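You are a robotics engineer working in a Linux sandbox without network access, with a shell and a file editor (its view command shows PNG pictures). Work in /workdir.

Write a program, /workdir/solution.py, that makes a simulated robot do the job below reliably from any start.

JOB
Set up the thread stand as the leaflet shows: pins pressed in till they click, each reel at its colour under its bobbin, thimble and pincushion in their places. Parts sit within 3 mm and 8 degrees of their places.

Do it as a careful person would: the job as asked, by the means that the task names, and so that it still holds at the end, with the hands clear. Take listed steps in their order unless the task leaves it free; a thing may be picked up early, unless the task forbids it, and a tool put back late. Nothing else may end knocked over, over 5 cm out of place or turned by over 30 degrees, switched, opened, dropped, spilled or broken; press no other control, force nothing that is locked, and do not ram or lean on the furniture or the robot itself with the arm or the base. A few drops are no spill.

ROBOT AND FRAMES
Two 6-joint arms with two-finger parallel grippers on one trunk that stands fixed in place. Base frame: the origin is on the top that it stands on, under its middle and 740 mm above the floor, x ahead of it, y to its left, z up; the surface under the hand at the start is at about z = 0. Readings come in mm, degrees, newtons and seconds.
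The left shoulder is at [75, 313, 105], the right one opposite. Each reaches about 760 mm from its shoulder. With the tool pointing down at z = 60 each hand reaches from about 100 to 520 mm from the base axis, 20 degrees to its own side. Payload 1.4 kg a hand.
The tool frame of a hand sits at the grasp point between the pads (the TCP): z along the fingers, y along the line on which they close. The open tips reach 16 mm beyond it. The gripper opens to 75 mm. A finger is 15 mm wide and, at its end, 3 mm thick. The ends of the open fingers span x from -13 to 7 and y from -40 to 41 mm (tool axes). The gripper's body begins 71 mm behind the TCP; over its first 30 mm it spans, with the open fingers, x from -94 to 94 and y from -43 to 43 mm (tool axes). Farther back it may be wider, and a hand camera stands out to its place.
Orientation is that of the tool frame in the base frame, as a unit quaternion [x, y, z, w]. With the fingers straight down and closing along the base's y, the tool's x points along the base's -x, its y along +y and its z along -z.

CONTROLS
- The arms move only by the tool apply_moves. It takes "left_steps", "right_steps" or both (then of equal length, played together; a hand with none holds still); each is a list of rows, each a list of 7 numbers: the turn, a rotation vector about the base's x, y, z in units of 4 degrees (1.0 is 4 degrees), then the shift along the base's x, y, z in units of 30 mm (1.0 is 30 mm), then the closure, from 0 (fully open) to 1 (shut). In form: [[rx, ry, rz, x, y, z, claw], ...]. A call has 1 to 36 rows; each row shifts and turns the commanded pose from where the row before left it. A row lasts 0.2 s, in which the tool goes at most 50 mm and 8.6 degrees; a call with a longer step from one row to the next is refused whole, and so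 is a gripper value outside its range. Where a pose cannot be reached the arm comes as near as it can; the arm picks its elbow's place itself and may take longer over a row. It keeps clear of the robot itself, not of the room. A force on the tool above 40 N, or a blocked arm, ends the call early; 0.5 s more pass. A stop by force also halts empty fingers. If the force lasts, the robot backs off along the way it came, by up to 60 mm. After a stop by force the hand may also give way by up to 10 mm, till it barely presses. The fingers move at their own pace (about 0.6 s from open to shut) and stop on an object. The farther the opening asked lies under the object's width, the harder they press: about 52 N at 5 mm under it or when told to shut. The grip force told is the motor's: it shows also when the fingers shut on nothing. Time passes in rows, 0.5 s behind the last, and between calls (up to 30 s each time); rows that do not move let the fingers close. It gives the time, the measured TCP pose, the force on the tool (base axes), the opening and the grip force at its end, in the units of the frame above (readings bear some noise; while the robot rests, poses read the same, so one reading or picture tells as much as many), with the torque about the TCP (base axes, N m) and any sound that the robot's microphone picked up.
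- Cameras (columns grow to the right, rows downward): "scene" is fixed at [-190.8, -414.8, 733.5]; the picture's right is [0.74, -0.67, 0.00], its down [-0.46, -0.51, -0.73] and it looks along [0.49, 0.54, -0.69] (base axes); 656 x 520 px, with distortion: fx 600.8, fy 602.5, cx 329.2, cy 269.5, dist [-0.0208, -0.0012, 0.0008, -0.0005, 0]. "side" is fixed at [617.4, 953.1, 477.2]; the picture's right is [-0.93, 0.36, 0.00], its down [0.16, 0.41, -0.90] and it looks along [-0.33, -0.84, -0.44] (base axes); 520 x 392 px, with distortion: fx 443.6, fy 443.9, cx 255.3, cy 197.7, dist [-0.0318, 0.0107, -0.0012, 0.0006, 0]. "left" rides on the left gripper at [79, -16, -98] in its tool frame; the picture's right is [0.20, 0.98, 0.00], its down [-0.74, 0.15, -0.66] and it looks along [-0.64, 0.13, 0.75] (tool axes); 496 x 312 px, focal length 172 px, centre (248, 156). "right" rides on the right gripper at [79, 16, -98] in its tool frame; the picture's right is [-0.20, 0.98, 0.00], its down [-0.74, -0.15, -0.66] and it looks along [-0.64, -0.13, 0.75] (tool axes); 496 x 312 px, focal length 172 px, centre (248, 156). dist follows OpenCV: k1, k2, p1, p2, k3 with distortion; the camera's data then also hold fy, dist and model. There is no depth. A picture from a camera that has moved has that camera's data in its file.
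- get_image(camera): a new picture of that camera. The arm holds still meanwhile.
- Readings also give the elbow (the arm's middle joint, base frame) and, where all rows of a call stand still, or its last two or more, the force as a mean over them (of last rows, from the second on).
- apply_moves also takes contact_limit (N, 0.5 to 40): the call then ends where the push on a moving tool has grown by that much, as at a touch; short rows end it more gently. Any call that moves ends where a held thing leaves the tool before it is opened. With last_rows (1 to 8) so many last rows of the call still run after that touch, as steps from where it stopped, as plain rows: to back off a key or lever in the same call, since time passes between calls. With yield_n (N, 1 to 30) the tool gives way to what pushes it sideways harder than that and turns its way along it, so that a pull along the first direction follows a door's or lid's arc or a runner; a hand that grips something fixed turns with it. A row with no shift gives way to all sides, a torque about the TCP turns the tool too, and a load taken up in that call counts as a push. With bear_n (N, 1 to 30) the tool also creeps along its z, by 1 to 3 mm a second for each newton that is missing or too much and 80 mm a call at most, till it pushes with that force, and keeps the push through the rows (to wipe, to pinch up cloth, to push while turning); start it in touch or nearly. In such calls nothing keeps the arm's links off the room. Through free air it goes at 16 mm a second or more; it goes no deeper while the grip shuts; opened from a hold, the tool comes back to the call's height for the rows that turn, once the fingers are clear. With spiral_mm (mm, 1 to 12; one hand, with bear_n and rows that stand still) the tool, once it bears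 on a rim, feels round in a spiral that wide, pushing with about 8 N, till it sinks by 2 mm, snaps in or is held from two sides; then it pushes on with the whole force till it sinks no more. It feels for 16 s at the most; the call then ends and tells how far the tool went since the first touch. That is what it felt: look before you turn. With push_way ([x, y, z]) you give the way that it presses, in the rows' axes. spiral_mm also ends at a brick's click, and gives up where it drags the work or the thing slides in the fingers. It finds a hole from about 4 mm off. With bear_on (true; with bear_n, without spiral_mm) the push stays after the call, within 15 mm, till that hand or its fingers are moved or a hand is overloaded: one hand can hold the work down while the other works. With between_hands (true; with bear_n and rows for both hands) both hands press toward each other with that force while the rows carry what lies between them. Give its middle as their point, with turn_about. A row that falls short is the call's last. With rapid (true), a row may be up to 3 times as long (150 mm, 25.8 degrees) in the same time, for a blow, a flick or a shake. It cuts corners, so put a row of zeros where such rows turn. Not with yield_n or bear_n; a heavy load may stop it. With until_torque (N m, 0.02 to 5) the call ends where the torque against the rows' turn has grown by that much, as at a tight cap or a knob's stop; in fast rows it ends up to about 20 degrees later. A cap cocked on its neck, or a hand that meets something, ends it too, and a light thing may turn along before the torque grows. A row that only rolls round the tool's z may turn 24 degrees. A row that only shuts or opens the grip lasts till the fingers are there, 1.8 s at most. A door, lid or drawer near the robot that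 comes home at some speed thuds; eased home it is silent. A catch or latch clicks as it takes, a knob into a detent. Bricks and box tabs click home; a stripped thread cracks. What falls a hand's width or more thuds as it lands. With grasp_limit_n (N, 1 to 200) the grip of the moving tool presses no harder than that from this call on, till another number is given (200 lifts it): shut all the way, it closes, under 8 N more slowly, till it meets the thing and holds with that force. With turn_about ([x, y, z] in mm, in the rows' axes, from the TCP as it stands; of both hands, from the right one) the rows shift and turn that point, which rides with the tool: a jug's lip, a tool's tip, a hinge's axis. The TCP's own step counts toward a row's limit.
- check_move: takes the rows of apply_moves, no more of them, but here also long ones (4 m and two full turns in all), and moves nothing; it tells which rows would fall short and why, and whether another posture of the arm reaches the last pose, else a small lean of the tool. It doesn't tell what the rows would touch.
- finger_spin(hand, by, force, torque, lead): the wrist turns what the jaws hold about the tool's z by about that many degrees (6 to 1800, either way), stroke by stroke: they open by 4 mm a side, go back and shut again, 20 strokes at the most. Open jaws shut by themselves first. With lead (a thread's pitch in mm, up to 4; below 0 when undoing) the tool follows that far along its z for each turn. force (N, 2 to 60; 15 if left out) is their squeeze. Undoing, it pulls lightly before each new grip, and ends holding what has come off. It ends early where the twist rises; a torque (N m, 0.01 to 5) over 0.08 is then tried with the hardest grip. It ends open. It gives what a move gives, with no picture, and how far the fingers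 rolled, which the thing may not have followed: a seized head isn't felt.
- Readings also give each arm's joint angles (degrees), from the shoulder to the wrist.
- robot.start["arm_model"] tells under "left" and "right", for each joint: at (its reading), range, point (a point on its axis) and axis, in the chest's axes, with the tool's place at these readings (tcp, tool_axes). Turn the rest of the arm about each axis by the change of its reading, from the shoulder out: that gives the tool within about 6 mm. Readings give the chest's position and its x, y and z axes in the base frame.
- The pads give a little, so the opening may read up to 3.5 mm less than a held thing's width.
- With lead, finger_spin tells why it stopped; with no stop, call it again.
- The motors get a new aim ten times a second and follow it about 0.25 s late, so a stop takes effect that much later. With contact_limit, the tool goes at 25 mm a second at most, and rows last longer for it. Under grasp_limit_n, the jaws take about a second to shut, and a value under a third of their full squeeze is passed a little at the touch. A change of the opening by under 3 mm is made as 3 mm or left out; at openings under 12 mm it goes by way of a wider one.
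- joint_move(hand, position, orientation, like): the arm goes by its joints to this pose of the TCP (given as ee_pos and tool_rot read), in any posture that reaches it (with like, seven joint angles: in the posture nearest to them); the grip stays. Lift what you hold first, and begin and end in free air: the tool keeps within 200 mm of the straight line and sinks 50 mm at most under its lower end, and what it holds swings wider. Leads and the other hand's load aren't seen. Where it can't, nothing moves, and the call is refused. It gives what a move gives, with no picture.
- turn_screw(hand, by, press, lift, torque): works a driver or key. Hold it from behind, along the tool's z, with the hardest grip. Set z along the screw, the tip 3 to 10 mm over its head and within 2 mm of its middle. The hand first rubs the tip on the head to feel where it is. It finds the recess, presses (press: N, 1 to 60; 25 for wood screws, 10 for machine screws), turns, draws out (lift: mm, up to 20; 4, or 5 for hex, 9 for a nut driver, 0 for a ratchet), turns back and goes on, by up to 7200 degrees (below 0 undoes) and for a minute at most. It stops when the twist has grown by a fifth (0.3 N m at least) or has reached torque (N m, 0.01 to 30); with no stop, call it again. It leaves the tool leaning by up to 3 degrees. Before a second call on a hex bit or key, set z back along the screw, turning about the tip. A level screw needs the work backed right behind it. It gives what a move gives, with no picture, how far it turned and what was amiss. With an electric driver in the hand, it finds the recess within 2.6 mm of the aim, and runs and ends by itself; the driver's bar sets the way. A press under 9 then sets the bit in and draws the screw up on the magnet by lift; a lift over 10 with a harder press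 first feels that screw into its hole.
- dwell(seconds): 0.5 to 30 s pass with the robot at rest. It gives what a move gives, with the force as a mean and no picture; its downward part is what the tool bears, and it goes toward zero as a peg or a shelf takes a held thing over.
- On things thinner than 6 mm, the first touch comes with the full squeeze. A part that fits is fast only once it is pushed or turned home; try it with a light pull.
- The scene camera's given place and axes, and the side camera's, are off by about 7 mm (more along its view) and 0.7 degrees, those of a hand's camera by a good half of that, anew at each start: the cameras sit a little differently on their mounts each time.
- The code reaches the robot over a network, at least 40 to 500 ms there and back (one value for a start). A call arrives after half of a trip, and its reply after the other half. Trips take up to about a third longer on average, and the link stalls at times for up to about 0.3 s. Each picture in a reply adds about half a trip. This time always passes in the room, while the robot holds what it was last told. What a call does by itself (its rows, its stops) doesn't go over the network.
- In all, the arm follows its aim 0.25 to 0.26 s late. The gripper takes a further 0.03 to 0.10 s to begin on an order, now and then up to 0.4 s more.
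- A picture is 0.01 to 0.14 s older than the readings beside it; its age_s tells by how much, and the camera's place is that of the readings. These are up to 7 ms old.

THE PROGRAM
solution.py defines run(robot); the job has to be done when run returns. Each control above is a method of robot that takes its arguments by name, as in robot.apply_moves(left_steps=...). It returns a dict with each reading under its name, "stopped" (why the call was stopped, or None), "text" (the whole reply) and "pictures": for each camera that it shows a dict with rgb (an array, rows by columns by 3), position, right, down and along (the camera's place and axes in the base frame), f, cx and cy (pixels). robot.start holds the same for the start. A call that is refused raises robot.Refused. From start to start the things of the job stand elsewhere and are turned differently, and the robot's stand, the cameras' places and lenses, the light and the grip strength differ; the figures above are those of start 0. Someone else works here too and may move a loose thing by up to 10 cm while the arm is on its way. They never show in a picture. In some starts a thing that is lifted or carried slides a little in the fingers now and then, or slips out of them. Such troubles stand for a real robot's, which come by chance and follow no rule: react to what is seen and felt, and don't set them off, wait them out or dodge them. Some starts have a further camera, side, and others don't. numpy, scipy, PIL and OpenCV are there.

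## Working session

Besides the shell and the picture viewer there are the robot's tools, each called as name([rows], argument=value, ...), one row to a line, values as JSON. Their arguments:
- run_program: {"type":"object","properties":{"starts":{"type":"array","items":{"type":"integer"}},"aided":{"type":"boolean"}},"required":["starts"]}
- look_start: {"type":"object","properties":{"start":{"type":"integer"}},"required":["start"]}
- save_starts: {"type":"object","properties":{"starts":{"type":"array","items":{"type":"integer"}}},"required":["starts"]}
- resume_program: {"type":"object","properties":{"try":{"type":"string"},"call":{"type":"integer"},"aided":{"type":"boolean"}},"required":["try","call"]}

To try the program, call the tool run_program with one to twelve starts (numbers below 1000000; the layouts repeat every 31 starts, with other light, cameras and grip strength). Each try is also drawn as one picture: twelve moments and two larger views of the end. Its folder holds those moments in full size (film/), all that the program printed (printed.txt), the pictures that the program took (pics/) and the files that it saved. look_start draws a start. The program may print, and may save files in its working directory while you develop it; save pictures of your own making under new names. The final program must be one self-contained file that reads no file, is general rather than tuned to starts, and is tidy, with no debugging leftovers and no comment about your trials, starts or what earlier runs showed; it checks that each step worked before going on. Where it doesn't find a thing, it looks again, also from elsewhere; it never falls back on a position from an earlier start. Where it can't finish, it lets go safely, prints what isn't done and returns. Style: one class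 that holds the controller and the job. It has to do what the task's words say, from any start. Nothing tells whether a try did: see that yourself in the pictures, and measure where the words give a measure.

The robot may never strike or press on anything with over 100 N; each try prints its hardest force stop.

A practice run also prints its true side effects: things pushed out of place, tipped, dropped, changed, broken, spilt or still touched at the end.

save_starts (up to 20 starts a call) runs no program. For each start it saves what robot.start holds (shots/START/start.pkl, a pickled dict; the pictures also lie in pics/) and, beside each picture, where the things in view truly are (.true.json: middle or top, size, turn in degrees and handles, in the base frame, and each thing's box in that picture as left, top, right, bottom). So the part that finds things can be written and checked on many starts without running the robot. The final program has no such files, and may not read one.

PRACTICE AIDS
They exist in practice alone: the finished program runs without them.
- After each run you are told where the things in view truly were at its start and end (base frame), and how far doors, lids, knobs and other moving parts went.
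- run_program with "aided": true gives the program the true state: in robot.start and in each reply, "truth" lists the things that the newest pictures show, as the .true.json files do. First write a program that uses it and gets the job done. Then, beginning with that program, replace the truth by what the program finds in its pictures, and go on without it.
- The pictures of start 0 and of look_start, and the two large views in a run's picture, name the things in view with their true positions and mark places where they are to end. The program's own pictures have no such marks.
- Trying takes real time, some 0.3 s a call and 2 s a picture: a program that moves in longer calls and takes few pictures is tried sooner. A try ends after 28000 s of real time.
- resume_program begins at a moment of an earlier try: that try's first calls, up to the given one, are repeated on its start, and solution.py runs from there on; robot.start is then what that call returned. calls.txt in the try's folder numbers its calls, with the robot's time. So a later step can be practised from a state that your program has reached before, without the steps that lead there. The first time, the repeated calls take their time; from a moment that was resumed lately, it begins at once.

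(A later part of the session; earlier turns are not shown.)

```bash
cd /workdir && cat src/6_work.py src/dev.py
```

```text
    # ---------------------------------------------------------------- the job

    def seat_at(self, choices, surface, base=None):
        """A place on the stand for one of some things. It may rest on what another seat holds."""
        kind = choices[0].kind
        height, entry, play = FITS[kind]
        return Record(choices=choices, base=base, thing=None, trouble="what it goes on is missing", frame=self.stand,
                      point=surface + height * UP, entry=entry, play=play, upright=True,
                      rise=max(entry + 16, SIZES[kind][1] + 9 - GRIPS[kind][1]))

    @staticmethod
    def filled(seat):
        return seat.thing is not None and seat.thing.done

    def attempt(self, step, *arguments):
        """Runs a step. If it breaks off, brings the hands into a safe state and gives the trouble."""
        try:
            return step(*arguments)
        except (RuntimeError, self.robot.Refused) as trouble:
            self.note("TROUBLE", str(trouble)[:200], self.reply["stopped"], self.heard)
            self.loosen(self.stand, 2, 0.5 * DEG)
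            for hand in SIDES:
                try:
                    self.recover(hand)
                except (RuntimeError, self.robot.Refused) as more:
                    self.note("MORE", str(more)[:200])
            return str(trouble)

    def recover(self, hand):
        """Takes stock of what a hand holds and raises it clear."""
        arm = self.arms[hand]
        self.get_in_step(hand)
        if arm.load and not self.has(hand, arm.load):
            self.lose(arm.load)
            arm.load = None
            self.take_readings(self.robot.dwell(seconds=3))
        if not arm.load and arm.opening == 0:
            self.set_gap(hand, arm.gap + 16)
        place, tool = self.tool_pose(hand)
        options = []
        for way in (backing(tool, run) for run in (0, 0.6, 1.5)):
            places = place + span(0, 90, 10)[:, None] * unit(way)
            joints = self.posture(hand, places, tool)
            count = max(np.cumprod(self.leeway(hand, joints) > 0).sum(), 1)
            clear = np.minimum(self.clearance(hand, joints[:count], arm.gap, load=arm.load), 14).round()
            best = clear.argmax()
            options.append((clear[best] + 3 * (clear[:best + 1].min() - clear[0]), places[best]))
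        goal = max(options, key=lambda option: option[0])[1]
        if goal[2] > place[2]:
            self.glide(hand, goal, tool, touching=True)

    def find(self, thing):
        """Searches for a thing: first where it was, then all over the table."""
        if not (thing.fallen or thing.frame.known) or self.look_for([thing]):
            self.look_around(thing)
        if not thing.frame.known or thing.misses:
            self.lose(thing)
            require(False, "it is not to be seen")

    def fetch(self, choices, seat):
        """Picks up whichever of some things is handiest, by a hold that suits the seat."""
        if any(thing.frame is self.holder and thing.misses > 1 for thing in choices):
            self.find_again(self.holder)
        choices = [thing for thing in choices if thing.frame.known and thing.misses < 2] or choices[:1]
        if not choices[0].frame.known or choices[0].misses > 1:
            self.find(choices[0])
        if choices[0].kind != "pin" and choices[0].axis[2] > 0.7 and length(self.offset(choices[0], seat)[:2]) < 6:
            self.leave_seated(choices[0], seat)
            self.confirm(choices)
            return
        plans = []
        for thing in choices:
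            plans += self.plans(thing, *self.pose_of(thing), seat)
            if any(plan.cost < 1 for plan in plans):
                break
        if not any(plan.cost < DRAG_COST for plan in plans):
            plans += self.drags(choices[0])
        plan = self.first_allowed(plans)
        if not plan:
            self.look_for(choices[:1])
            require(False, "no hand can take it")
        self.note("plan", plan.thing.name, plan.cost, plan.hand, plan.tool[:, 2], plan.way, plan.gap, *self.pose_of(plan.thing))
        if self.descend(plan):
            (self.drag if plan.drags else self.take)(plan)

    def first_allowed(self, plans):
        """Approaches by the best plan that the robot allows, and gives it."""
        return next((plan for slack, count in ((5, 12), (1, 50)) for plan in self.varied(plans, count)
                     if self.approach(plan, slack)), None)

    def advance(self, seat):
        """Brings a thing to a seat, or a step nearer to it. A grip that has failed twice is made anew."""
        if not self.held():
            self.fetch([thing for thing in seat.choices if not thing.done], seat)
        for thing in self.held():
            tool = self.stance_at(thing, seat)
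            if tool is None or thing.grip.tries > 1 and thing.kind != "pin":
                self.set_aside(thing, seat)
            else:
                self.put(thing, seat, tool)

    def held(self):
        return [arm.load for arm in self.arms.values() if arm.load]

    def fill(self, seat):
        """Works on a seat until it is filled or the tries are used up. Ends with empty hands if it can."""
        for _ in range(6):
            if not self.filled(seat):
                seat.trouble = self.attempt(self.advance, seat) or "it did not get to its seat"
        for _ in range(3):
            for thing in self.held():
                self.attempt(self.set_aside, thing, seat)

    def work(self):
        """Does the job in the leaflet's order, and prints what could not be done."""
        pins = [self.seat_at(self.pins, hole) for hole in HOLES]
        reels = [self.seat_at([reel], *rest) for reel, *rest in zip(self.reels, HOLES, pins)]
        bobbins = [self.seat_at([bobbin], *rest) for bobbin, *rest in zip(self.bobbins, HOLES, reels)]
        others = [self.seat_at([self.thimble], PEG), self.seat_at([self.cushion], RECESS)]
        self.survey()
        for _ in range(2):
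            for seat in pins * 2 + reels * 2 + bobbins * 2 + others * 2:
                if not self.held() and (seat.base is None or self.filled(seat.base)):
                    self.fill(seat)
            seated = [thing for thing in self.parts if thing.done and thing.kind not in ("pin", "reel")]
            if seated and not self.attempt(self.confirm, seated) and all(thing.done for thing in seated):
                break
        for hand in SIDES:
            self.attempt(self.park, hand)
        for seat in pins + reels + bobbins + others:
            if not self.filled(seat):
                print(f"Not done: {seat.choices[0].name if len(seat.choices) == 1 else 'a pin'}: {seat.trouble}")

    def note(self, *words):
        pass


def run(robot):
    ThreadStandJob(robot).work()


import pickle, time, traceback, os
np.set_printoptions(precision=2, suppress=True, linewidth=200)
class Spy:
    def __init__(s, robot): s.r, s.n, s.start, s.Refused, s.truth, s.log = robot, 0, robot.start, robot.Refused, None, []
    def __getattr__(s, name):
        def call(**k):
            s.n += 1
            t = time.time(); r = getattr(s.r, name)(**k); r['real'] = time.time() - t
            if name == 'get_image' and r.get('truth'): s.truth = r['truth']
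            s.log.append((s.n, name, k, {a: b for a, b in r.items() if a != 'pictures'}))
            return r
        return call
class Dev(ThreadStandJob):
    def __init__(s, robot):
        s.out = open('notes.txt', 'w'); s.snaps = open('snaps.pkl', 'wb'); s.t0 = time.time()
        super().__init__(Spy(robot))
    def note(s, *w):
        f = lambda a: '%.2f' % a if isinstance(a, float) else '(' + ' '.join(map(f, a)) + ')' if isinstance(a, tuple) else str(a)
        print('#%d' % s.robot.n, *map(f, w), file=s.out, flush=True)
    def dump(s): return {k: v for k, v in s.__dict__.items() if k not in ('robot', 'out', 'snaps', 'reply')}
    def view_of(s, name, picture):
        pickle.dump((s.robot.n, name, {k: v for k, v in picture.items() if k != 'rgb'}, s.dump(), s.robot.truth), s.snaps)
        return super().view_of(name, picture)
    def restore(s, path, call):
        with open(path, 'rb') as f:
            while True:
                n, _, _, d, _ = pickle.load(f)
                if n == call: break
        s.__dict__.update(d); s.robot.n = n; s.t0 = time.time()
    def go(s):
        try: s.main()
        except Exception: print(traceback.format_exc()[-900:])
        s.note('real', time.time() - s.t0, 'cpu', time.process_time(), 'MB', __import__('resource').getrusage(0).ru_maxrss // 1000)
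        pickle.dump((s.robot.log, s.dump()), open('log.pkl', 'wb')); s.snaps.close()
    def main(s): s.work()
def run(robot): Dev(robot).go()
```

```bash
cd /workdir && cat src/2_room.py
```

```text
    # ---------------------------------------------------------------- the room

    def solids(self, leave_out=()):
        """What stands on the table, as prisms, with the frame or thing that each belongs to."""
        found = [(None, solid) for solid in body_solids(map(self.base, SIDES))]

        def block(frame, middle, top, half, **more):
            if frame.known:
                x, y, _ = self.in_frame(frame, np.array([*middle, 0]))
                found.append((frame, prism(x, y, top, half=half, yaw=self.state[frame.slot][2], **more)))

        block(self.stand, (0, 0), 24, (135, 73.5))
        block(self.stand, (0, 36.5), 48, (135, 37), bottom=24)
        block(self.stand, PEG[:2], 38, (0, 0), radius=5.5, bottom=24)
        block(self.holder, (0, 0), 20, (75, 45))
        block(self.leaflet, (72, 0), 139, (72, 213), slope=1 / np.tan(LEAFLET_LEAN))
        block(self.leaflet, (190, 0), 139, (46, 213), slope=-3.0)
        for thing in self.parts:
            if thing.frame.known and not thing.hand and thing not in leave_out:
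                foot, axis = self.pose_of(thing)
                x, y, z = foot + axis * thing.height / 2
                rise = abs(axis[2]) * thing.height / 2 + length(axis[:2]) * thing.radius
                half = length(axis[:2]) * thing.height / 2
                found.append((thing, prism(x, y, z + rise, thing.radius, (max(half - thing.radius / 2, 0), 0),
                                           np.arctan2(axis[1], axis[0]), z - rise)))
        return [owner for owner, _ in found], np.array([solid for _, solid in found])

    def widen(self, place, radius):
        """Takes it that no wall comes nearer to a place than a radius."""
        self.bounds = np.maximum(self.bounds, BEARINGS @ place + radius)

    def from_walls(self, balls):
        return (self.bounds - balls[..., :3] @ BEARINGS.T - balls[..., 3:]).min((-1, -2))

    def parking(self, hand, work=(0, 0)):
        """The resting posture that is swung as far to the arm's own side as the walls and a place of work allow."""
        swings = np.outer([75, 60, 45, 30, 15, 0], [SIDES[hand] * DEG, 0, 0, 0, 0, 0])
        postures = np.r_[FOLDED + swings, RAISED + swings]
        balls = self.arm_balls(postures, shoulder(hand))[:, 2:]
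        room = np.minimum((length(balls[..., :2] - work[:2]) - balls[..., 3]).min(1), 85)
        return postures[np.argmax(np.where((self.from_walls(balls) > 10) | (postures == FOLDED).all(1), room, -np.inf))]

    @staticmethod
    def arm_balls(joints, base):
        """Balls (x, y, z, radius) that cover an arm's links from the shoulder on; the last is for the hand."""
        places, _, tool = chain(joints, base)
        balls = [(places[..., 1, :] + (places[..., 2, :] - places[..., 1, :]) * s, r)
                 for s, r in zip(span(0, 1, 1 / 6), (49, 41, 33, 34, 36, 52, 68))]
        balls += [(places[..., 2, :] + (places[..., 3, :] - places[..., 2, :]) * s, 48) for s in span(0.2, 1, 0.2)]
        balls += [(places[..., 6, :] + tool @ [-44, 0, z], r) for z, r in ((-205, 44), (-166, 44), (-120, 34))]
        balls += [(places[..., 6, :] + tool @ [-20, 0, -55], 105)]
        return np.stack([np.concatenate([p, np.full(p.shape[:-1] + (1,), r)], -1) for p, r in balls], -2)

    @staticmethod
    def hand_parts(hand, gap):
        """Points on the two fingers, the gripper's body and its camera, in the tool frame."""
        body = np.r_[grid(span(-92, 2, 8), span(-48, 48, 8), [-62]), grid([-92, 2], span(-48, 48, 8), [-75, -88]),
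                     grid(span(-92, 2, 8), [-48, 48], [-75, -88])]
        eye, axes = camera_mount(hand)
        camera = np.r_[eye + grid(span(-12, 12, 6), span(-12, 12, 6), [-4, -26]) @ axes.T,
                       grid(span(0, 72, 8), [-10 * SIDES[hand]], [-112])]
        return [finger(gap, 1), finger(gap, -1), body, camera]

    @staticmethod
    def from_solids(points, balls, solids):
        """How far the points of a hand and the balls of its forearm, in several postures, are from solids."""
        links, tops = balls[:, 5:-1], solids[:, 7] + np.abs(solids[:, 8]) * solids[:, 3]
        tall = solids[tops > (links[..., 2] - links[..., 3]).min() - 40]
        least = (prism_distance(links[..., None, :3], tall) - links[..., 3:]).min((1, 2), initial=50)
        low, high = points.min(1) - 35, points.max(1) + 35
        for solid, top in zip(solids, tops):
            extent = np.hypot(solid[3], solid[4]) + solid[5]
            close = ((low[:, :2] < solid[:2] + extent) & (high[:, :2] > solid[:2] - extent)).all(1)
            close &= (low[:, 2] < top) & (high[:, 2] > solid[6])
            if close.any():
                least[close] = np.minimum(least[close], prism_distance(points[close], solid).min(1))
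        return least

    @staticmethod
    def from_arms(points, balls, far):
        """How far a hand is from its own upper arm, and hand and arm from the balls of the other arm."""
        least = (length(balls[:, 3:-1, None, :3] - far[:, :3]) - balls[:, 3:-1, None, 3] - far[:, 3]).min((1, 2))
        for ball in [*np.swapaxes(balls[:, :5], 0, 1), *np.broadcast_to(far[:, None], (len(far), len(balls), 4))]:
            close = length(ball[:, :3] - balls[:, -1, :3]) < 170 + ball[:, 3]
            apart = length(points[close, ::2] - ball[close, None, :3]).min(1) - ball[close, 3]
            least[close] = np.minimum(least[close], apart)
        return least

    def clearance(self, hand, joints, gap, work=None, load=None, leave_out=()):
        """How far an arm, in each of several postures, stays from the table, the things and the robot.

        At a place of work, the fingertips may come close to its floor and the other arm counts as parked. The robot
        guards itself by its motors' readings, so the postures that these tell have to be clear of it as well.
        """
        def placed(postures, base, parts, step):
            place, tool = forward(postures, base)
            points = place[:, None] + np.concatenate(parts)[::step] @ np.swapaxes(tool, 1, 2)
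            return points, self.arm_balls(postures, base)

        parts, other = self.hand_parts(hand, gap), other_than(hand)
        far, floor = (self.true_joints(other), 0) if work is None else (self.parking(other, work), work[2])
        if load:
            rings = grid(span(0, load.height, 6), np.arange(8) * np.pi / 4)
            parts.append(load.foot + rings[:, :1] * load.axis
                         + load.radius * np.c_[np.cos(rings[:, 1]), np.sin(rings[:, 1])] @ across(load.axis))
        points, balls = placed(self.motor_joints(hand, joints), shoulder(hand), parts[:4], 3)
        far_balls, bases = self.arm_balls(self.motor_joints(other, far), shoulder(other)), [*map(shoulder, SIDES)]
        guarded = np.minimum(self.from_solids(points, balls, np.r_[body_solids(bases), skirts(bases)]),
                             self.from_arms(points, balls, far_balls))
        points, balls = placed(joints, self.base(hand), parts, 2 if work is None else 1)
        if work is not None:
            tips = points[:, :2 * len(parts[0]), 2]
            tips[(tips > floor + 1) & (tips < floor + 10)] = floor + 10
        return np.min([0.45 * guarded + 4.5, points[..., 2].min(1) - min(floor, 0), self.from_walls(balls),
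                       self.from_solids(points, balls, self.solids(leave_out)[1]),
                       self.from_arms(points, balls, self.arm_balls(far, self.base(other)))], 0)

    def leeway(self, hand, joints):
        """How far postures are from the ends of the joints, a straight elbow and a wrist over the shoulder."""
        valid = np.isfinite(joints).all(-1)
        joints = np.nan_to_num(joints)
        motors = self.motor_joints(hand, joints) + self.arms[hand].bias
        margin = np.minimum(np.minimum(motors - LIMITS[0], LIMITS[1] - motors).min(-1), motors[..., 2] + 62 * DEG)
        wrist = chain(motors)[0][..., 4, :2]
        out = wrist[..., 0] * np.cos(motors[..., 0]) + wrist[..., 1] * np.sin(motors[..., 0])
        return np.where(valid & (out > 70), margin, -1.0)

    # ---------------------------------------------------------------- plans

    def route(self, hand, goal, margin=16):
        """The postures of a short way to a goal posture that keeps clear of everything, or None."""
        arm, start = self.arms[hand], self.true_joints(hand)
        gap = arm.gap if arm.load else max(arm.gap, arm.opening)
        ends = np.array([start, goal])
        (end_places, end_tools), tight = forward(ends), self.clearance(hand, ends, gap, load=arm.load)
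        bars = np.minimum(12 * DEG, 0.6 * length(self.motor_joints(hand, ends)[:, None] - arm.barred).min(0))

        def free(joints):
            away = length(forward(joints)[0][:, None] - end_places)
            needed = np.minimum(margin, (tight - 1.5 + 0.15 * away).min(1))
            barred = length(self.motor_joints(hand, joints)[:, None] - arm.barred) < bars
            return ((self.clearance(hand, joints, gap, load=arm.load) >= needed) & ~barred.any(1)
                    & (self.leeway(hand, joints) > min(DEG, self.leeway(hand, ends).min() - DEG)))

        def passable(first, last):
            line = np.linspace(first, last, int(np.abs(last - first).max() / (1.5 * DEG)) + 3)
            return free(line[1::5]).all() and free(line).all()

        if passable(start, goal):
            return ends
        lifts = np.zeros((11, 6))
        lifts[:, 1:4] = np.radians([[-6, 0, 0], [-12, 0, 0], [-20, 0, 0], [-30, 0, 0], [0, -10, 0], [0, -22, 0],
                                    [-14, 10, 0], [-28, 18, 0], [-42, 22, 0], [8, -20, 8], [0, -12, -14]])
        shares = self.random.uniform(-0.15, 1.15, (90, 6))
        spread = start + shares * (goal - start)
        spread[:, 0] += self.random.normal(0, 12 * DEG, 90)
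        spread[:, 1:4] = self.random.uniform(np.radians([-45, -35, -40]), np.radians([15, 25, -7]), (90, 3))
        asides = inverse(end_places + grid([-45, 0, 45], [-45, 0, 45], [25])[:, None], end_tools).reshape(-1, 6)
        nodes = np.r_[start + lifts, goal + lifts, asides[np.isfinite(asides).all(1)], spread, arm.trail]
        nodes = np.r_[ends, nodes[free(nodes)]]
        costs = length((nodes[:, None] - nodes) * [1, 1.2, 1.2, 0.7, 0.6, 0.4]) + 0.15
        costs[0, 1] = costs[1, 0] = 0
        checked = set()
        for _ in range(250):
            before = dijkstra(costs, indices=0, return_predecessors=True)[1]
            if before[1] < 0:
                break
            way = [1]
            while way[0]:
                way.insert(0, before[way[0]])
            for a, b in zip(way, way[1:]):
                if (a, b) not in checked:
                    if not passable(nodes[a], nodes[b]):
                        costs[a, b] = costs[b, a] = 0
                        break
                    checked.add((a, b))
            else:
                return nodes[way]
        return None

    @staticmethod
    def floor_under(thing, foot, axis):
        return foot[2] + min(axis[2] * thing.height, 0) - thing.radius * length(axis[:2])

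    def holds(self, thing, foot, axis, higher, aside, lean=0):
        """The ways to take a thing: the tool's axes by hold and yaw, and its foot and axis in the tool frame."""
        if axis[2] > 0.7:
            tilts, height, below = TILTS, GRIPS[thing.kind][1] + higher, foot
            tools = attitude(YAWS, tilts[:, None], lean * DEG)
        else:
            tilts, height = np.tile(TILTS, 2), max(thing.radius - 9, 1.6) + min(higher, thing.radius / 3)
            below = (foot + axis * GRIPS[thing.kind][2]) * [1, 1, 0] + self.floor_under(thing, foot, axis) * UP
            tools = attitude(np.arctan2(axis[1], axis[0]) + np.repeat([0, np.pi], len(TILTS)), tilts)[:, None]
        up = tools[:, 0, 2]
        pad = np.clip(-3 + 6 * np.clip(tilts / (40 * DEG), -1, 1) + aside, -10, 4)[:, None] * [1, 0, 0] + 11 * UP
        lowest = np.minimum(up @ [7, 0, 16], up @ [-13, 0, 16])
        feet = pad - up * (height + (pad * up).sum(1) - lowest)[:, None] + (foot - below) @ tools[:, 0]
        return tools, feet, axis @ tools[:, 0]

    @staticmethod
    def foot_first(thing, foot, axis):
        """Of a held thing whose ends are alike, counts the end that points out of the fingers as its foot."""
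        flip = (axis[..., 2:] > 0) & (thing.kind in ALIKE)
        return foot + flip * axis * thing.height, np.where(flip, -axis, axis)

    def stances(self, hand, thing, tools, feet, foot, floor, rise, gap):
        """The cost of each hold and yaw for having a thing's foot at a place, and for lifting it off."""
        places = foot - (tools @ feet[:, None, :, None])[..., 0]
        low, high = self.posture(hand, places, tools), self.posture(hand, places + rise, tools)
        leeway = np.minimum(self.leeway(hand, low), self.leeway(hand, high))
        good, cost = leeway > 2.5 * DEG, np.full(leeway.shape, np.inf)
        if good.any():
            beneath = [part for part in self.parts if part.done and length((self.pose_of(part)[0] - foot)[:2]) < 5]
            batches = np.array_split(np.r_[low[good], high[good]], good.sum() // 100 + 1)
            clear = np.concatenate([self.clearance(hand, joints, gap, np.r_[foot[:2], floor], None, [thing, *beneath])
                                    for joints in batches]).reshape(2, -1).min(0)
            cost[good] = (np.where(clear > 1.5, np.maximum(10 - clear, 0) ** 2 / 6, np.inf)
                          + np.maximum(7 - leeway[good] / DEG, 0) ** 2 / 12
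                          + (low[good, 4] / (45 * DEG)) ** 2 + (low[good, 5] / (110 * DEG)) ** 2
                          + (np.maximum(-low[good, 2] - 30 * DEG, 0) / (25 * DEG)) ** 2)
        for used, tool, place in thing.tried:
            if used == hand and length(place - foot) < 15:
                cost += 8 * np.exp(-((tools - tool) ** 2).sum((-1, -2)) / 0.3)
        return cost

    def seatings(self, hand, thing, feet, ups, seat):
        """The costs and tool axes, by hold and yaw, for seating a thing with a direction of the tool upward."""
        tools, foot = turn(2, YAWS) @ (uprighting(ups @ DOWN) @ DOWN)[:, None], self.in_frame(seat.frame, seat.point)
        return self.stances(hand, thing, tools, feet, foot, foot[2] if seat.entry else 0, seat.rise * UP,
                            GRIPS[thing.kind][0] + 12), tools

    def plans(self, thing, foot, axis, seat):
        """The ways of taking a thing to a seat, if need be by way of the table, the best first.

        Where room is short, the hand opens less, comes in along its fingers, and takes the thing higher up or
        with the edge of its pads.
        """
        options, (width, _, _, higher) = [], GRIPS[thing.kind]
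        for extra, spare, run, *hold in ((0, 16, 0, 0, 0), (1, 14, 0.6, 0, 0), (2, 12, 1.5, 0, 0),
                                         (3, 10, 1.2, higher, 0), (6, 10, 1.5, 0, 8), (6, 10, 1.5, 0, -8)):
            if any(option.cost < extra + 1 for option in options):
                break
            tools, feet, axes = self.holds(thing, foot, axis, *hold)
            held_feet, held_axes = self.foot_first(thing, feet, axes)
            awkward = np.minimum(((np.arctan2(-held_axes[:, 0], -held_axes[:, 2]) - 10 * DEG) / (25 * DEG)) ** 2, 20)
            for hand in SIDES:
                found = self.reaches(hand, thing, foot, axis, tools, feet, width + spare, run)
                rows, onward = sorted({option.row for option in found}), np.zeros(len(feet))
                if rows:
                    onward[rows] = self.seatings(hand, thing, held_feet[rows], held_axes[rows], seat)[0].min(1)
                onward = np.minimum(onward, np.inf if thing.kind == "pin" and axis[2] > 0.7 else DETOUR) + awkward
                for option in found:
                    option.cost += extra + onward[option.row]
                options += [option for option in found if np.isfinite(option.cost)]
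        return sorted(options, key=lambda option: option.cost)

    def reaches(self, hand, thing, foot, axis, tools, feet, gap, run):
        """Those of some holds that a hand can get to, on a slant with some run unless the thing is in a socket."""
        ways = backing(tools, run * (thing.frame is thing.own))
        cost = self.stances(hand, thing, tools, feet, foot, self.floor_under(thing, foot, axis),
                            self.lift(thing, axis) * ways, gap)
        good = np.isfinite(cost)
        eyes = foot + (tools @ (camera_mount(hand)[0] - feet)[:, None, :, None])[good][..., 0]
        sights = np.linspace(foot + axis * thing.height * 0.7, eyes, 12)[1:, :, None]
        cost[good] += 4 * (prism_distance(sights, self.solids([thing])[1]) < 0).any((0, 2))
        return [Record(cost=cost[i, j], thing=thing, hand=hand, row=i, tool=tools[i, j], hold=feet[i], way=ways[i, j],
                       gap=gap, drags=False) for i, j in np.argwhere(good)]

    def drags(self, thing):
        """The ways of sliding a cramped thing out: a bobbin under the shut fingers, a thimble between leaning ones."""
        (foot, axis), (width, height, _, higher), options = self.pose_of(thing), GRIPS[thing.kind], []
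        styles = {"bobbin": [(0, 1.2, thing.height - height, -8, 0)],
                  "thimble": [(width + 14, 0.45, higher, 0, lean) for lean in (-30, -20, -10, 10, 20, 30)]}
        for (gap, run, *hold), hand in itertools.product(styles.get(thing.kind, []) * bool(axis[2] > 0.7), SIDES):
            tools, feet, _ = self.holds(thing, foot, axis, *hold)
            rows = (TILTS < 0) | (gap > 0)
            options += self.reaches(hand, thing, foot, axis, tools[rows], feet[rows], gap, run)
        for option in options:
            option.cost, option.drags = option.cost + DRAG_COST, True
        return options

    @staticmethod
    def varied(options, count):
        """The best of some options one after the other, each unlike those before it."""
        costs, tools = np.array([option.cost for option in options]), np.array([option.tool for option in options])
        for _ in range(min(count, len(options))):
            best = costs.argmin()
            yield options[best]
            same = [option.hand == options[best].hand and option.thing is options[best].thing for option in options]
            costs += 5 * np.exp(-((tools - tools[best]) ** 2).sum((1, 2)) / 0.1) * same
            costs[best] = np.inf

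    @staticmethod
    def lift(thing, axis):
        """How far over its grip the hand stays while it travels."""
        return max(thing.height + 12, 52) - GRIPS[thing.kind][1] if axis[2] > 0.7 else 45

    def free_spots(self, hand, goal):
        """Clear places on the table in easy reach of a hand, well apart, those near a goal first."""
        spots, chosen = grid(span(130, 430, 25), span(-420, 420, 25), [0]), []
        room = prism_distance(spots[:, None], self.solids()[1], flat=True).min(1)
        room = np.minimum(room, (self.bounds - spots @ BEARINGS.T).min(1) - 100)
        cost = (length(spots - goal) + 2 * np.abs(length(spots - shoulder(hand)) - 300) - 4 * np.minimum(room, 90))
        for spot in spots[room > 40][np.argsort(cost[room > 40])]:
            if len(chosen) < 10 and all(length(spot - other) > 70 for other in chosen):
                chosen.append(spot)
        return chosen
```

```bash
cd /workdir && cat src/1_filter.py; cat tmp/n.py tmp/c.py tmp/v.py lib/ed.py
```

```text
class ThreadStandJob:
    """The controller and the job."""

    def __init__(self, robot):
        self.robot = robot
        self.random = np.random.default_rng(0)
        self.state, self.spread = np.zeros(0), np.zeros((0, 0))
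        self.cameras = {name: self.add_state(np.zeros(6), [5, 5, 6] + [0.55 * DEG] * 3)
                        for name in robot.start["pictures"] if name not in SIDES}
        self.gains, self.heard = {}, ""
        self.arms = {}
        for hand in SIDES:
            joints = self.read_joints(hand, robot.start)
            self.arms[hand] = Record(
                slot=self.add_arm(), joints=joints, command=joints.copy(), bias=np.zeros(6),
                way=np.zeros(6), gap=FULL_GAP, opening=FULL_GAP, load=None, tips_seen=0, in_step=False,
                barred=np.zeros((0, 6)), trail=np.zeros((0, 6)))
        self.bounds = np.full(len(BEARINGS), -np.inf)
        for hand, arm in self.arms.items():
            self.widen(shoulder(hand), 140)
            self.widen(self.arm_balls(arm.joints, shoulder(hand))[-1, :3], 125)
        self.stand, self.holder, self.leaflet, table = (self.add_frame() for _ in range(4))
        self.set_frame(table, np.zeros(3), [0.5, 0.5, DEG])
        self.dots = [self.add_thing("dot", c, self.stand, place) for c, place in zip(COLOURS, DOTS)]
        self.holes = [self.add_thing("hole", c, self.stand, place) for c, place in zip(COLOURS, HOLES)]
        self.pins = [self.add_thing("pin", None, self.holder, place, f"pin {k + 1}") for k, place in enumerate(SOCKETS)]
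        self.reels = [self.add_thing("reel", c) for c in COLOURS]
        self.bobbins = [self.add_thing("bobbin", c) for c in COLOURS]
        self.cushion, self.thimble = self.add_thing("pincushion"), self.add_thing("thimble")
        self.parts = self.pins + self.reels + self.bobbins + [self.cushion, self.thimble]
        self.things = self.parts + self.dots + self.holes + [self.add_thing("mast", None, table)]

    # ---------------------------------------------------------------- the filter

    def add_state(self, mean, spread):
        first = len(self.state)
        self.state = np.r_[self.state, mean]
        self.spread = np.pad(self.spread, (0, len(mean)))
        self.spread[first:, first:] = np.diag(np.square(spread))
        return slice(first, len(self.state))

    def add_arm(self):
        slot, coupling = self.add_state(ARM_MEAN, ARM_SPREAD), np.eye(len(ARM_MEAN))
        places, axes, _ = chain(HOME)
        coupling[BASE, OFFSET] = -np.cross(axes, places[6] - places[:6]).T
        self.spread[slot, slot] = coupling @ self.spread[slot, slot] @ coupling.T
        return slot

    def add_frame(self):
        """A place and turn on the table."""
        return Record(slot=self.add_state(np.zeros(3), np.ones(3)), known=False)

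    def set_frame(self, frame, pose, spread):
        self.state[frame.slot] = pose
        self.spread[frame.slot], self.spread[:, frame.slot] = 0, 0
        self.spread[frame.slot, frame.slot] = np.diag(np.square(spread))
        frame.known = True

    def loosen(self, frame, shift, angle=0.0):
        self.spread[frame.slot, frame.slot] += np.diag(np.square([shift, shift, angle]))

    @staticmethod
    def spread_of(frame, spread):
        return np.sqrt(np.diag(spread)[frame.slot][:2].max())

    def add_thing(self, kind, colour=None, frame=None, foot=(0, 0, 0), name=None):
        """A round thing: the middle of its foot and its axis, in a frame or in the hand that holds it."""
        own = self.add_frame() if kind in GRIPS else None
        return Record(name=name or f"{colour or 'the'} {kind}", kind=kind, colour=colour, own=own,
                      frame=frame or own, foot=np.array(foot, float), axis=UP, hand=None, done=False,
                      radius=SIZES[kind][0], height=SIZES[kind][1], sightings=0, misses=0, tried=[], fallen=False)

    def frame_pose(self, frame):
        x, y, yaw = self.state[frame.slot]
        return np.array([x, y, 0.0]), turn(2, yaw)

    def in_frame(self, frame, points):
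        place, axes = self.frame_pose(frame)
        return place + points @ axes.T

    def pose_of(self, thing):
        place, axes = self.tool_pose(thing.hand) if thing.hand else self.frame_pose(thing.frame)
        return place + axes @ thing.foot, axes @ thing.axis

    def middle_of(self, thing):
        foot, axis = self.pose_of(thing)
        return foot + axis * thing.height / 2

    def error_model(self, hand, joints):
        """How the errors of the joints follow from an arm's share of the filter."""
        model = np.zeros(joints.shape + ARM_MEAN.shape)
        model[..., OFFSET] = model[..., WOBBLE] = np.eye(6)
        model[..., 1:5, SAG] = gravity(joints)[..., None] * np.eye(4)
        model[..., 0, LASH] = self.arms[hand].way[0]
        model[..., :4, GAIN] = (joints - HOME)[..., :4, None] * np.eye(4)
        return model

    def joint_error(self, hand, joints):
        return self.error_model(hand, joints) @ self.state[self.arms[hand].slot]

    def true_joints(self, hand):
        joints = self.arms[hand].joints
        return joints + self.joint_error(hand, joints)

    def motor_joints(self, hand, joints):
        return joints - self.joint_error(hand, joints - self.joint_error(hand, joints))

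    def base(self, hand):
        return shoulder(hand) + self.state[self.arms[hand].slot][BASE]

    def tool_pose(self, hand):
        return forward(self.true_joints(hand), self.base(hand))

    def posture(self, hand, place, tool):
        return inverse(place - self.base(hand), tool)

    @staticmethod
    def read_joints(hand, reply):
        """The motors' angles from the joint readings, refined by the finer reading of the TCP."""
        side, read = SIDES[hand], reply[f"{hand}_joint angles"]
        joints = np.radians([-side * read[0], read[1], read[3] - 90, read[4] - 90, side * (read[5] - 90),
                             side * read[6]])
        places, axes, tool = chain(joints, shoulder(hand))
        read_tool = Rotation.from_quat(reply[f"{hand}_tool_rot"]).as_matrix()
        slope = np.r_[np.cross(axes, places[6] - places[:6]).T / 0.1, axes.T / 0.001, np.eye(6) / 0.001]
        miss = np.r_[(reply[f"{hand}_ee_pos"] - places[6]) / 0.1, spin_of(read_tool @ tool.T) / 0.001, np.zeros(6)]
        return joints + np.linalg.lstsq(slope, miss, rcond=None)[0]

    def take_readings(self, reply):
        self.reply, self.heard = reply, self.heard + str(reply.get("heard", ""))
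        for hand, arm in self.arms.items():
            joints = self.read_joints(hand, reply)
            moved = joints - arm.joints
            arm.way = np.where(np.abs(moved) > 0.12 * DEG, np.sign(moved), arm.way)
            arm.joints, arm.gap = joints, reply[f"{hand}_finger_gap"]
            if length(moved) > 0.15 * DEG:
                self.unsettle(hand, 0.93 * np.exp(-length(moved) / (25 * DEG)), 1 + (joints[4] / (32 * DEG)) ** 2)

    def unsettle(self, hand, keep, scale):
        """Keeps only a share of what is known of an arm's leftover errors; the rest is new, on some scale."""
        index = np.arange(len(self.state))[self.arms[hand].slot][WOBBLE]
        self.state[index] *= keep
        self.spread[index] *= keep
        self.spread[:, index] *= keep
        self.spread[index, index] += (1 - keep ** 2) * (scale * ARM_SPREAD[WOBBLE]) ** 2

    def aim(self, view):
        """Sets a view's pose from the filter, and the slope of its shift and turn over the state."""
        view.slope = np.zeros((6, len(self.state)))
        if view.name in self.cameras:
            slot = self.cameras[view.name]
            view.place, view.axes = view.told[0] + self.state[slot][:3], spin(self.state[slot][3:]) @ view.told[1]
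            view.slope[:, slot] = np.eye(6)
            return
        slot = self.arms[view.name].slot
        model, error = self.error_model(view.name, view.joints), self.state[slot]
        places, axes, tool = chain(view.joints + model @ error, self.base(view.name))
        mount = camera_mount(view.name)
        view.tool = places[6], tool
        view.place = places[6] + tool @ (mount[0] + error[MOUNT][:3])
        view.axes = tool @ spin(error[MOUNT][3:]) @ mount[1]
        slope = np.r_[np.cross(axes, view.place - places[:6]).T, axes.T] @ model
        slope[:, MOUNT], slope[:3, BASE] = np.kron(np.eye(2), tool), np.eye(3)
        view.slope[:, slot] = slope

    def predict(self, view, frame, point):
        """A point of a frame, or else of the view's tool, in the camera's axes, with its slope."""
        slope = view.slope.copy()
        if frame:
            place, axes = self.frame_pose(frame)
            slope[:3, frame.slot] -= np.c_[np.eye(3)[:, :2], np.cross(UP, axes @ point)]
        else:
            place, axes = view.tool
            slope[:, self.arms[view.name].slot][:, np.r_[OFFSET, SAG, LASH, WOBBLE, BASE, GAIN]] = 0
        sight = place + axes @ point - view.place
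        return sight @ view.axes, view.axes.T @ (np.cross(sight, slope[3:].T).T - slope[:3])

    def correct(self, view, sightings):
        """Corrects the filter by sightings of points, leaving out those that the rest contradict."""
        prior, kept = self.state.copy(), list(sightings)
        for _ in range(3):
            self.aim(view)
            if not kept:
                return kept
            slopes, misses = [], []
            for sighting in kept:
                expected, slope = self.predict(view, sighting.frame, sighting.point)
                slopes.append(sighting.weight @ slope)
                misses.append(sighting.weight @ (sighting.seen - expected + slope @ (self.state - prior)))
            while kept:
                slope, miss = np.concatenate(slopes), np.concatenate(misses)
                trust = np.linalg.inv(slope @ self.spread @ slope.T + np.eye(len(miss)))
                pull, count = (trust @ miss).reshape(-1, 3), np.arange(len(kept))
                blocks = trust.reshape(len(kept), 3, -1, 3)[count, :, count]
                surprise = (pull * np.linalg.solve(blocks, pull[..., None])[..., 0]).sum(1)
                worst = np.argmax(surprise)
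                if surprise[worst] < 20:
                    break
                del kept[worst], slopes[worst], misses[worst]
            gain = self.spread @ slope.T @ trust
            self.state = prior + gain @ miss if kept else prior
        if kept:
            spread = self.spread - gain @ slope @ self.spread
            self.spread = (spread + spread.T) / 2
        self.aim(view)
        return kept

    @staticmethod
    def sighting(view, frame, point, seen, scatter, pixels):
        """A point of a frame, seen at a place with the given covariance and an error in pixels."""
        sight = seen - view.place
        scatter = scatter + np.eye(3) * (pixels * (sight @ view.axes[:, 2]) / view.focal[0]) ** 2
        scatter = scatter + np.outer(sight, sight) * 0.02 ** 2
        weight = np.linalg.inv(np.linalg.cholesky(view.axes.T @ scatter @ view.axes))
        return Record(frame=frame, point=point, seen=sight @ view.axes, weight=weight)

import sys,glob,re
for f in sorted(glob.glob('/workdir/runs/%s*/notes.txt'%sys.argv[1])):
    L=open(f).read().split('\n');out=[];nb=0;dabs=0
    for l in L:
        w=l.split()
        if len(w)<2: continue
        if w[1]=='barred': nb+=1
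        if w[1]=='dab': dabs+=1
        if w[1] in('TROUBLE','MORE','unconfirmed','slid'): out.append(re.sub(r'\s+',' ',l.replace('TROUBLE ','').replace(' None','').replace(' snap',''))[:int(sys.argv[2]) if len(sys.argv)>2 else 60])
    print(f.split('/')[-2],'barred',nb,'dabs',dabs,' '.join(re.sub(r'\.\d+','',L[-2]).split()[1:]),*out,sep=' | ')
import sys;sys.path[:0]=['/workdir/lib']
from dev import *
log,st=logof(sys.argv[1]);a,b=map(int,sys.argv[2:4])
for n,name,k,r in log:
    if a<=n<=b and name!='get_image':
        h='left' if 'left_steps' in k or k.get('hand')=='left' else 'right'
        m=re.search(r'(fall short|as the arm can).{0,110}',r['text'])
        print(n,name[:5],h[0],len(k.get(h+'_steps',[])),*([r[h+'_ee_pos'],r[h+'_ft_force'],r[h+'_finger_gap'],r.get('heard','')] if h+'_ee_pos' in r else []),str(r.get('stopped') or '')[:90],m[0] if m else '')
import sys;sys.path[:0]=['/workdir/lib']
from dev import *
run=sys.argv[1];calls=list(map(int,sys.argv[2].split(',')));box=tuple(map(int,sys.argv[3].split(','))) if len(sys.argv)>3 else None;sc=float(sys.argv[4]) if len(sys.argv)>4 else 1.3
ims=[]
for J,name,pic in snaps(run,calls):
    v=J.look(name);im=draw(J,v,sc if name in SIDES else sc*.6,box if name in SIDES else None,solids=False) if os.environ.get('RAW')!='1' else cv2.resize(pic['rgb'][box[1]:box[3],box[0]:box[2]] if box and name in SIDES else pic['rgb'],None,fx=sc,fy=sc,interpolation=cv2.INTER_CUBIC)
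    cv2.putText(im,f'{J.n} {name}',(5,18),0,.6,(255,255,0),2);ims.append(im)
H,W=max(i.shape[0] for i in ims),max(i.shape[1] for i in ims);n=max(1,min(len(ims),int(1950//W)))
ims=[np.pad(i,((0,H-i.shape[0]),(0,W-i.shape[1]),(0,0))) for i in ims];ims+=[0*ims[0]]*(-len(ims)%n)
cv2.imwrite('tmp/a.png',np.concatenate([np.concatenate(ims[k:k+n],1) for k in range(0,len(ims),n)])[...,::-1])
def sub(f,a,b):
    f='/workdir/src/'+[n for n in sorted(__import__('os').listdir('/workdir/src')) if n.startswith(str(f))][0]
    s=open(f).read();assert s.count(a)==1,(f,s.count(a),a);open(f,'w').write(s.replace(a,b))
def between(f,a,b,new):
    f='/workdir/src/'+[n for n in sorted(__import__('os').listdir('/workdir/src')) if n.startswith(str(f))][0]
    s=open(f).read();i=s.index(a);j=s.index(b,i+len(a)) if b else len(s);open(f,'w').write(s[:i]+new+s[j:])
```

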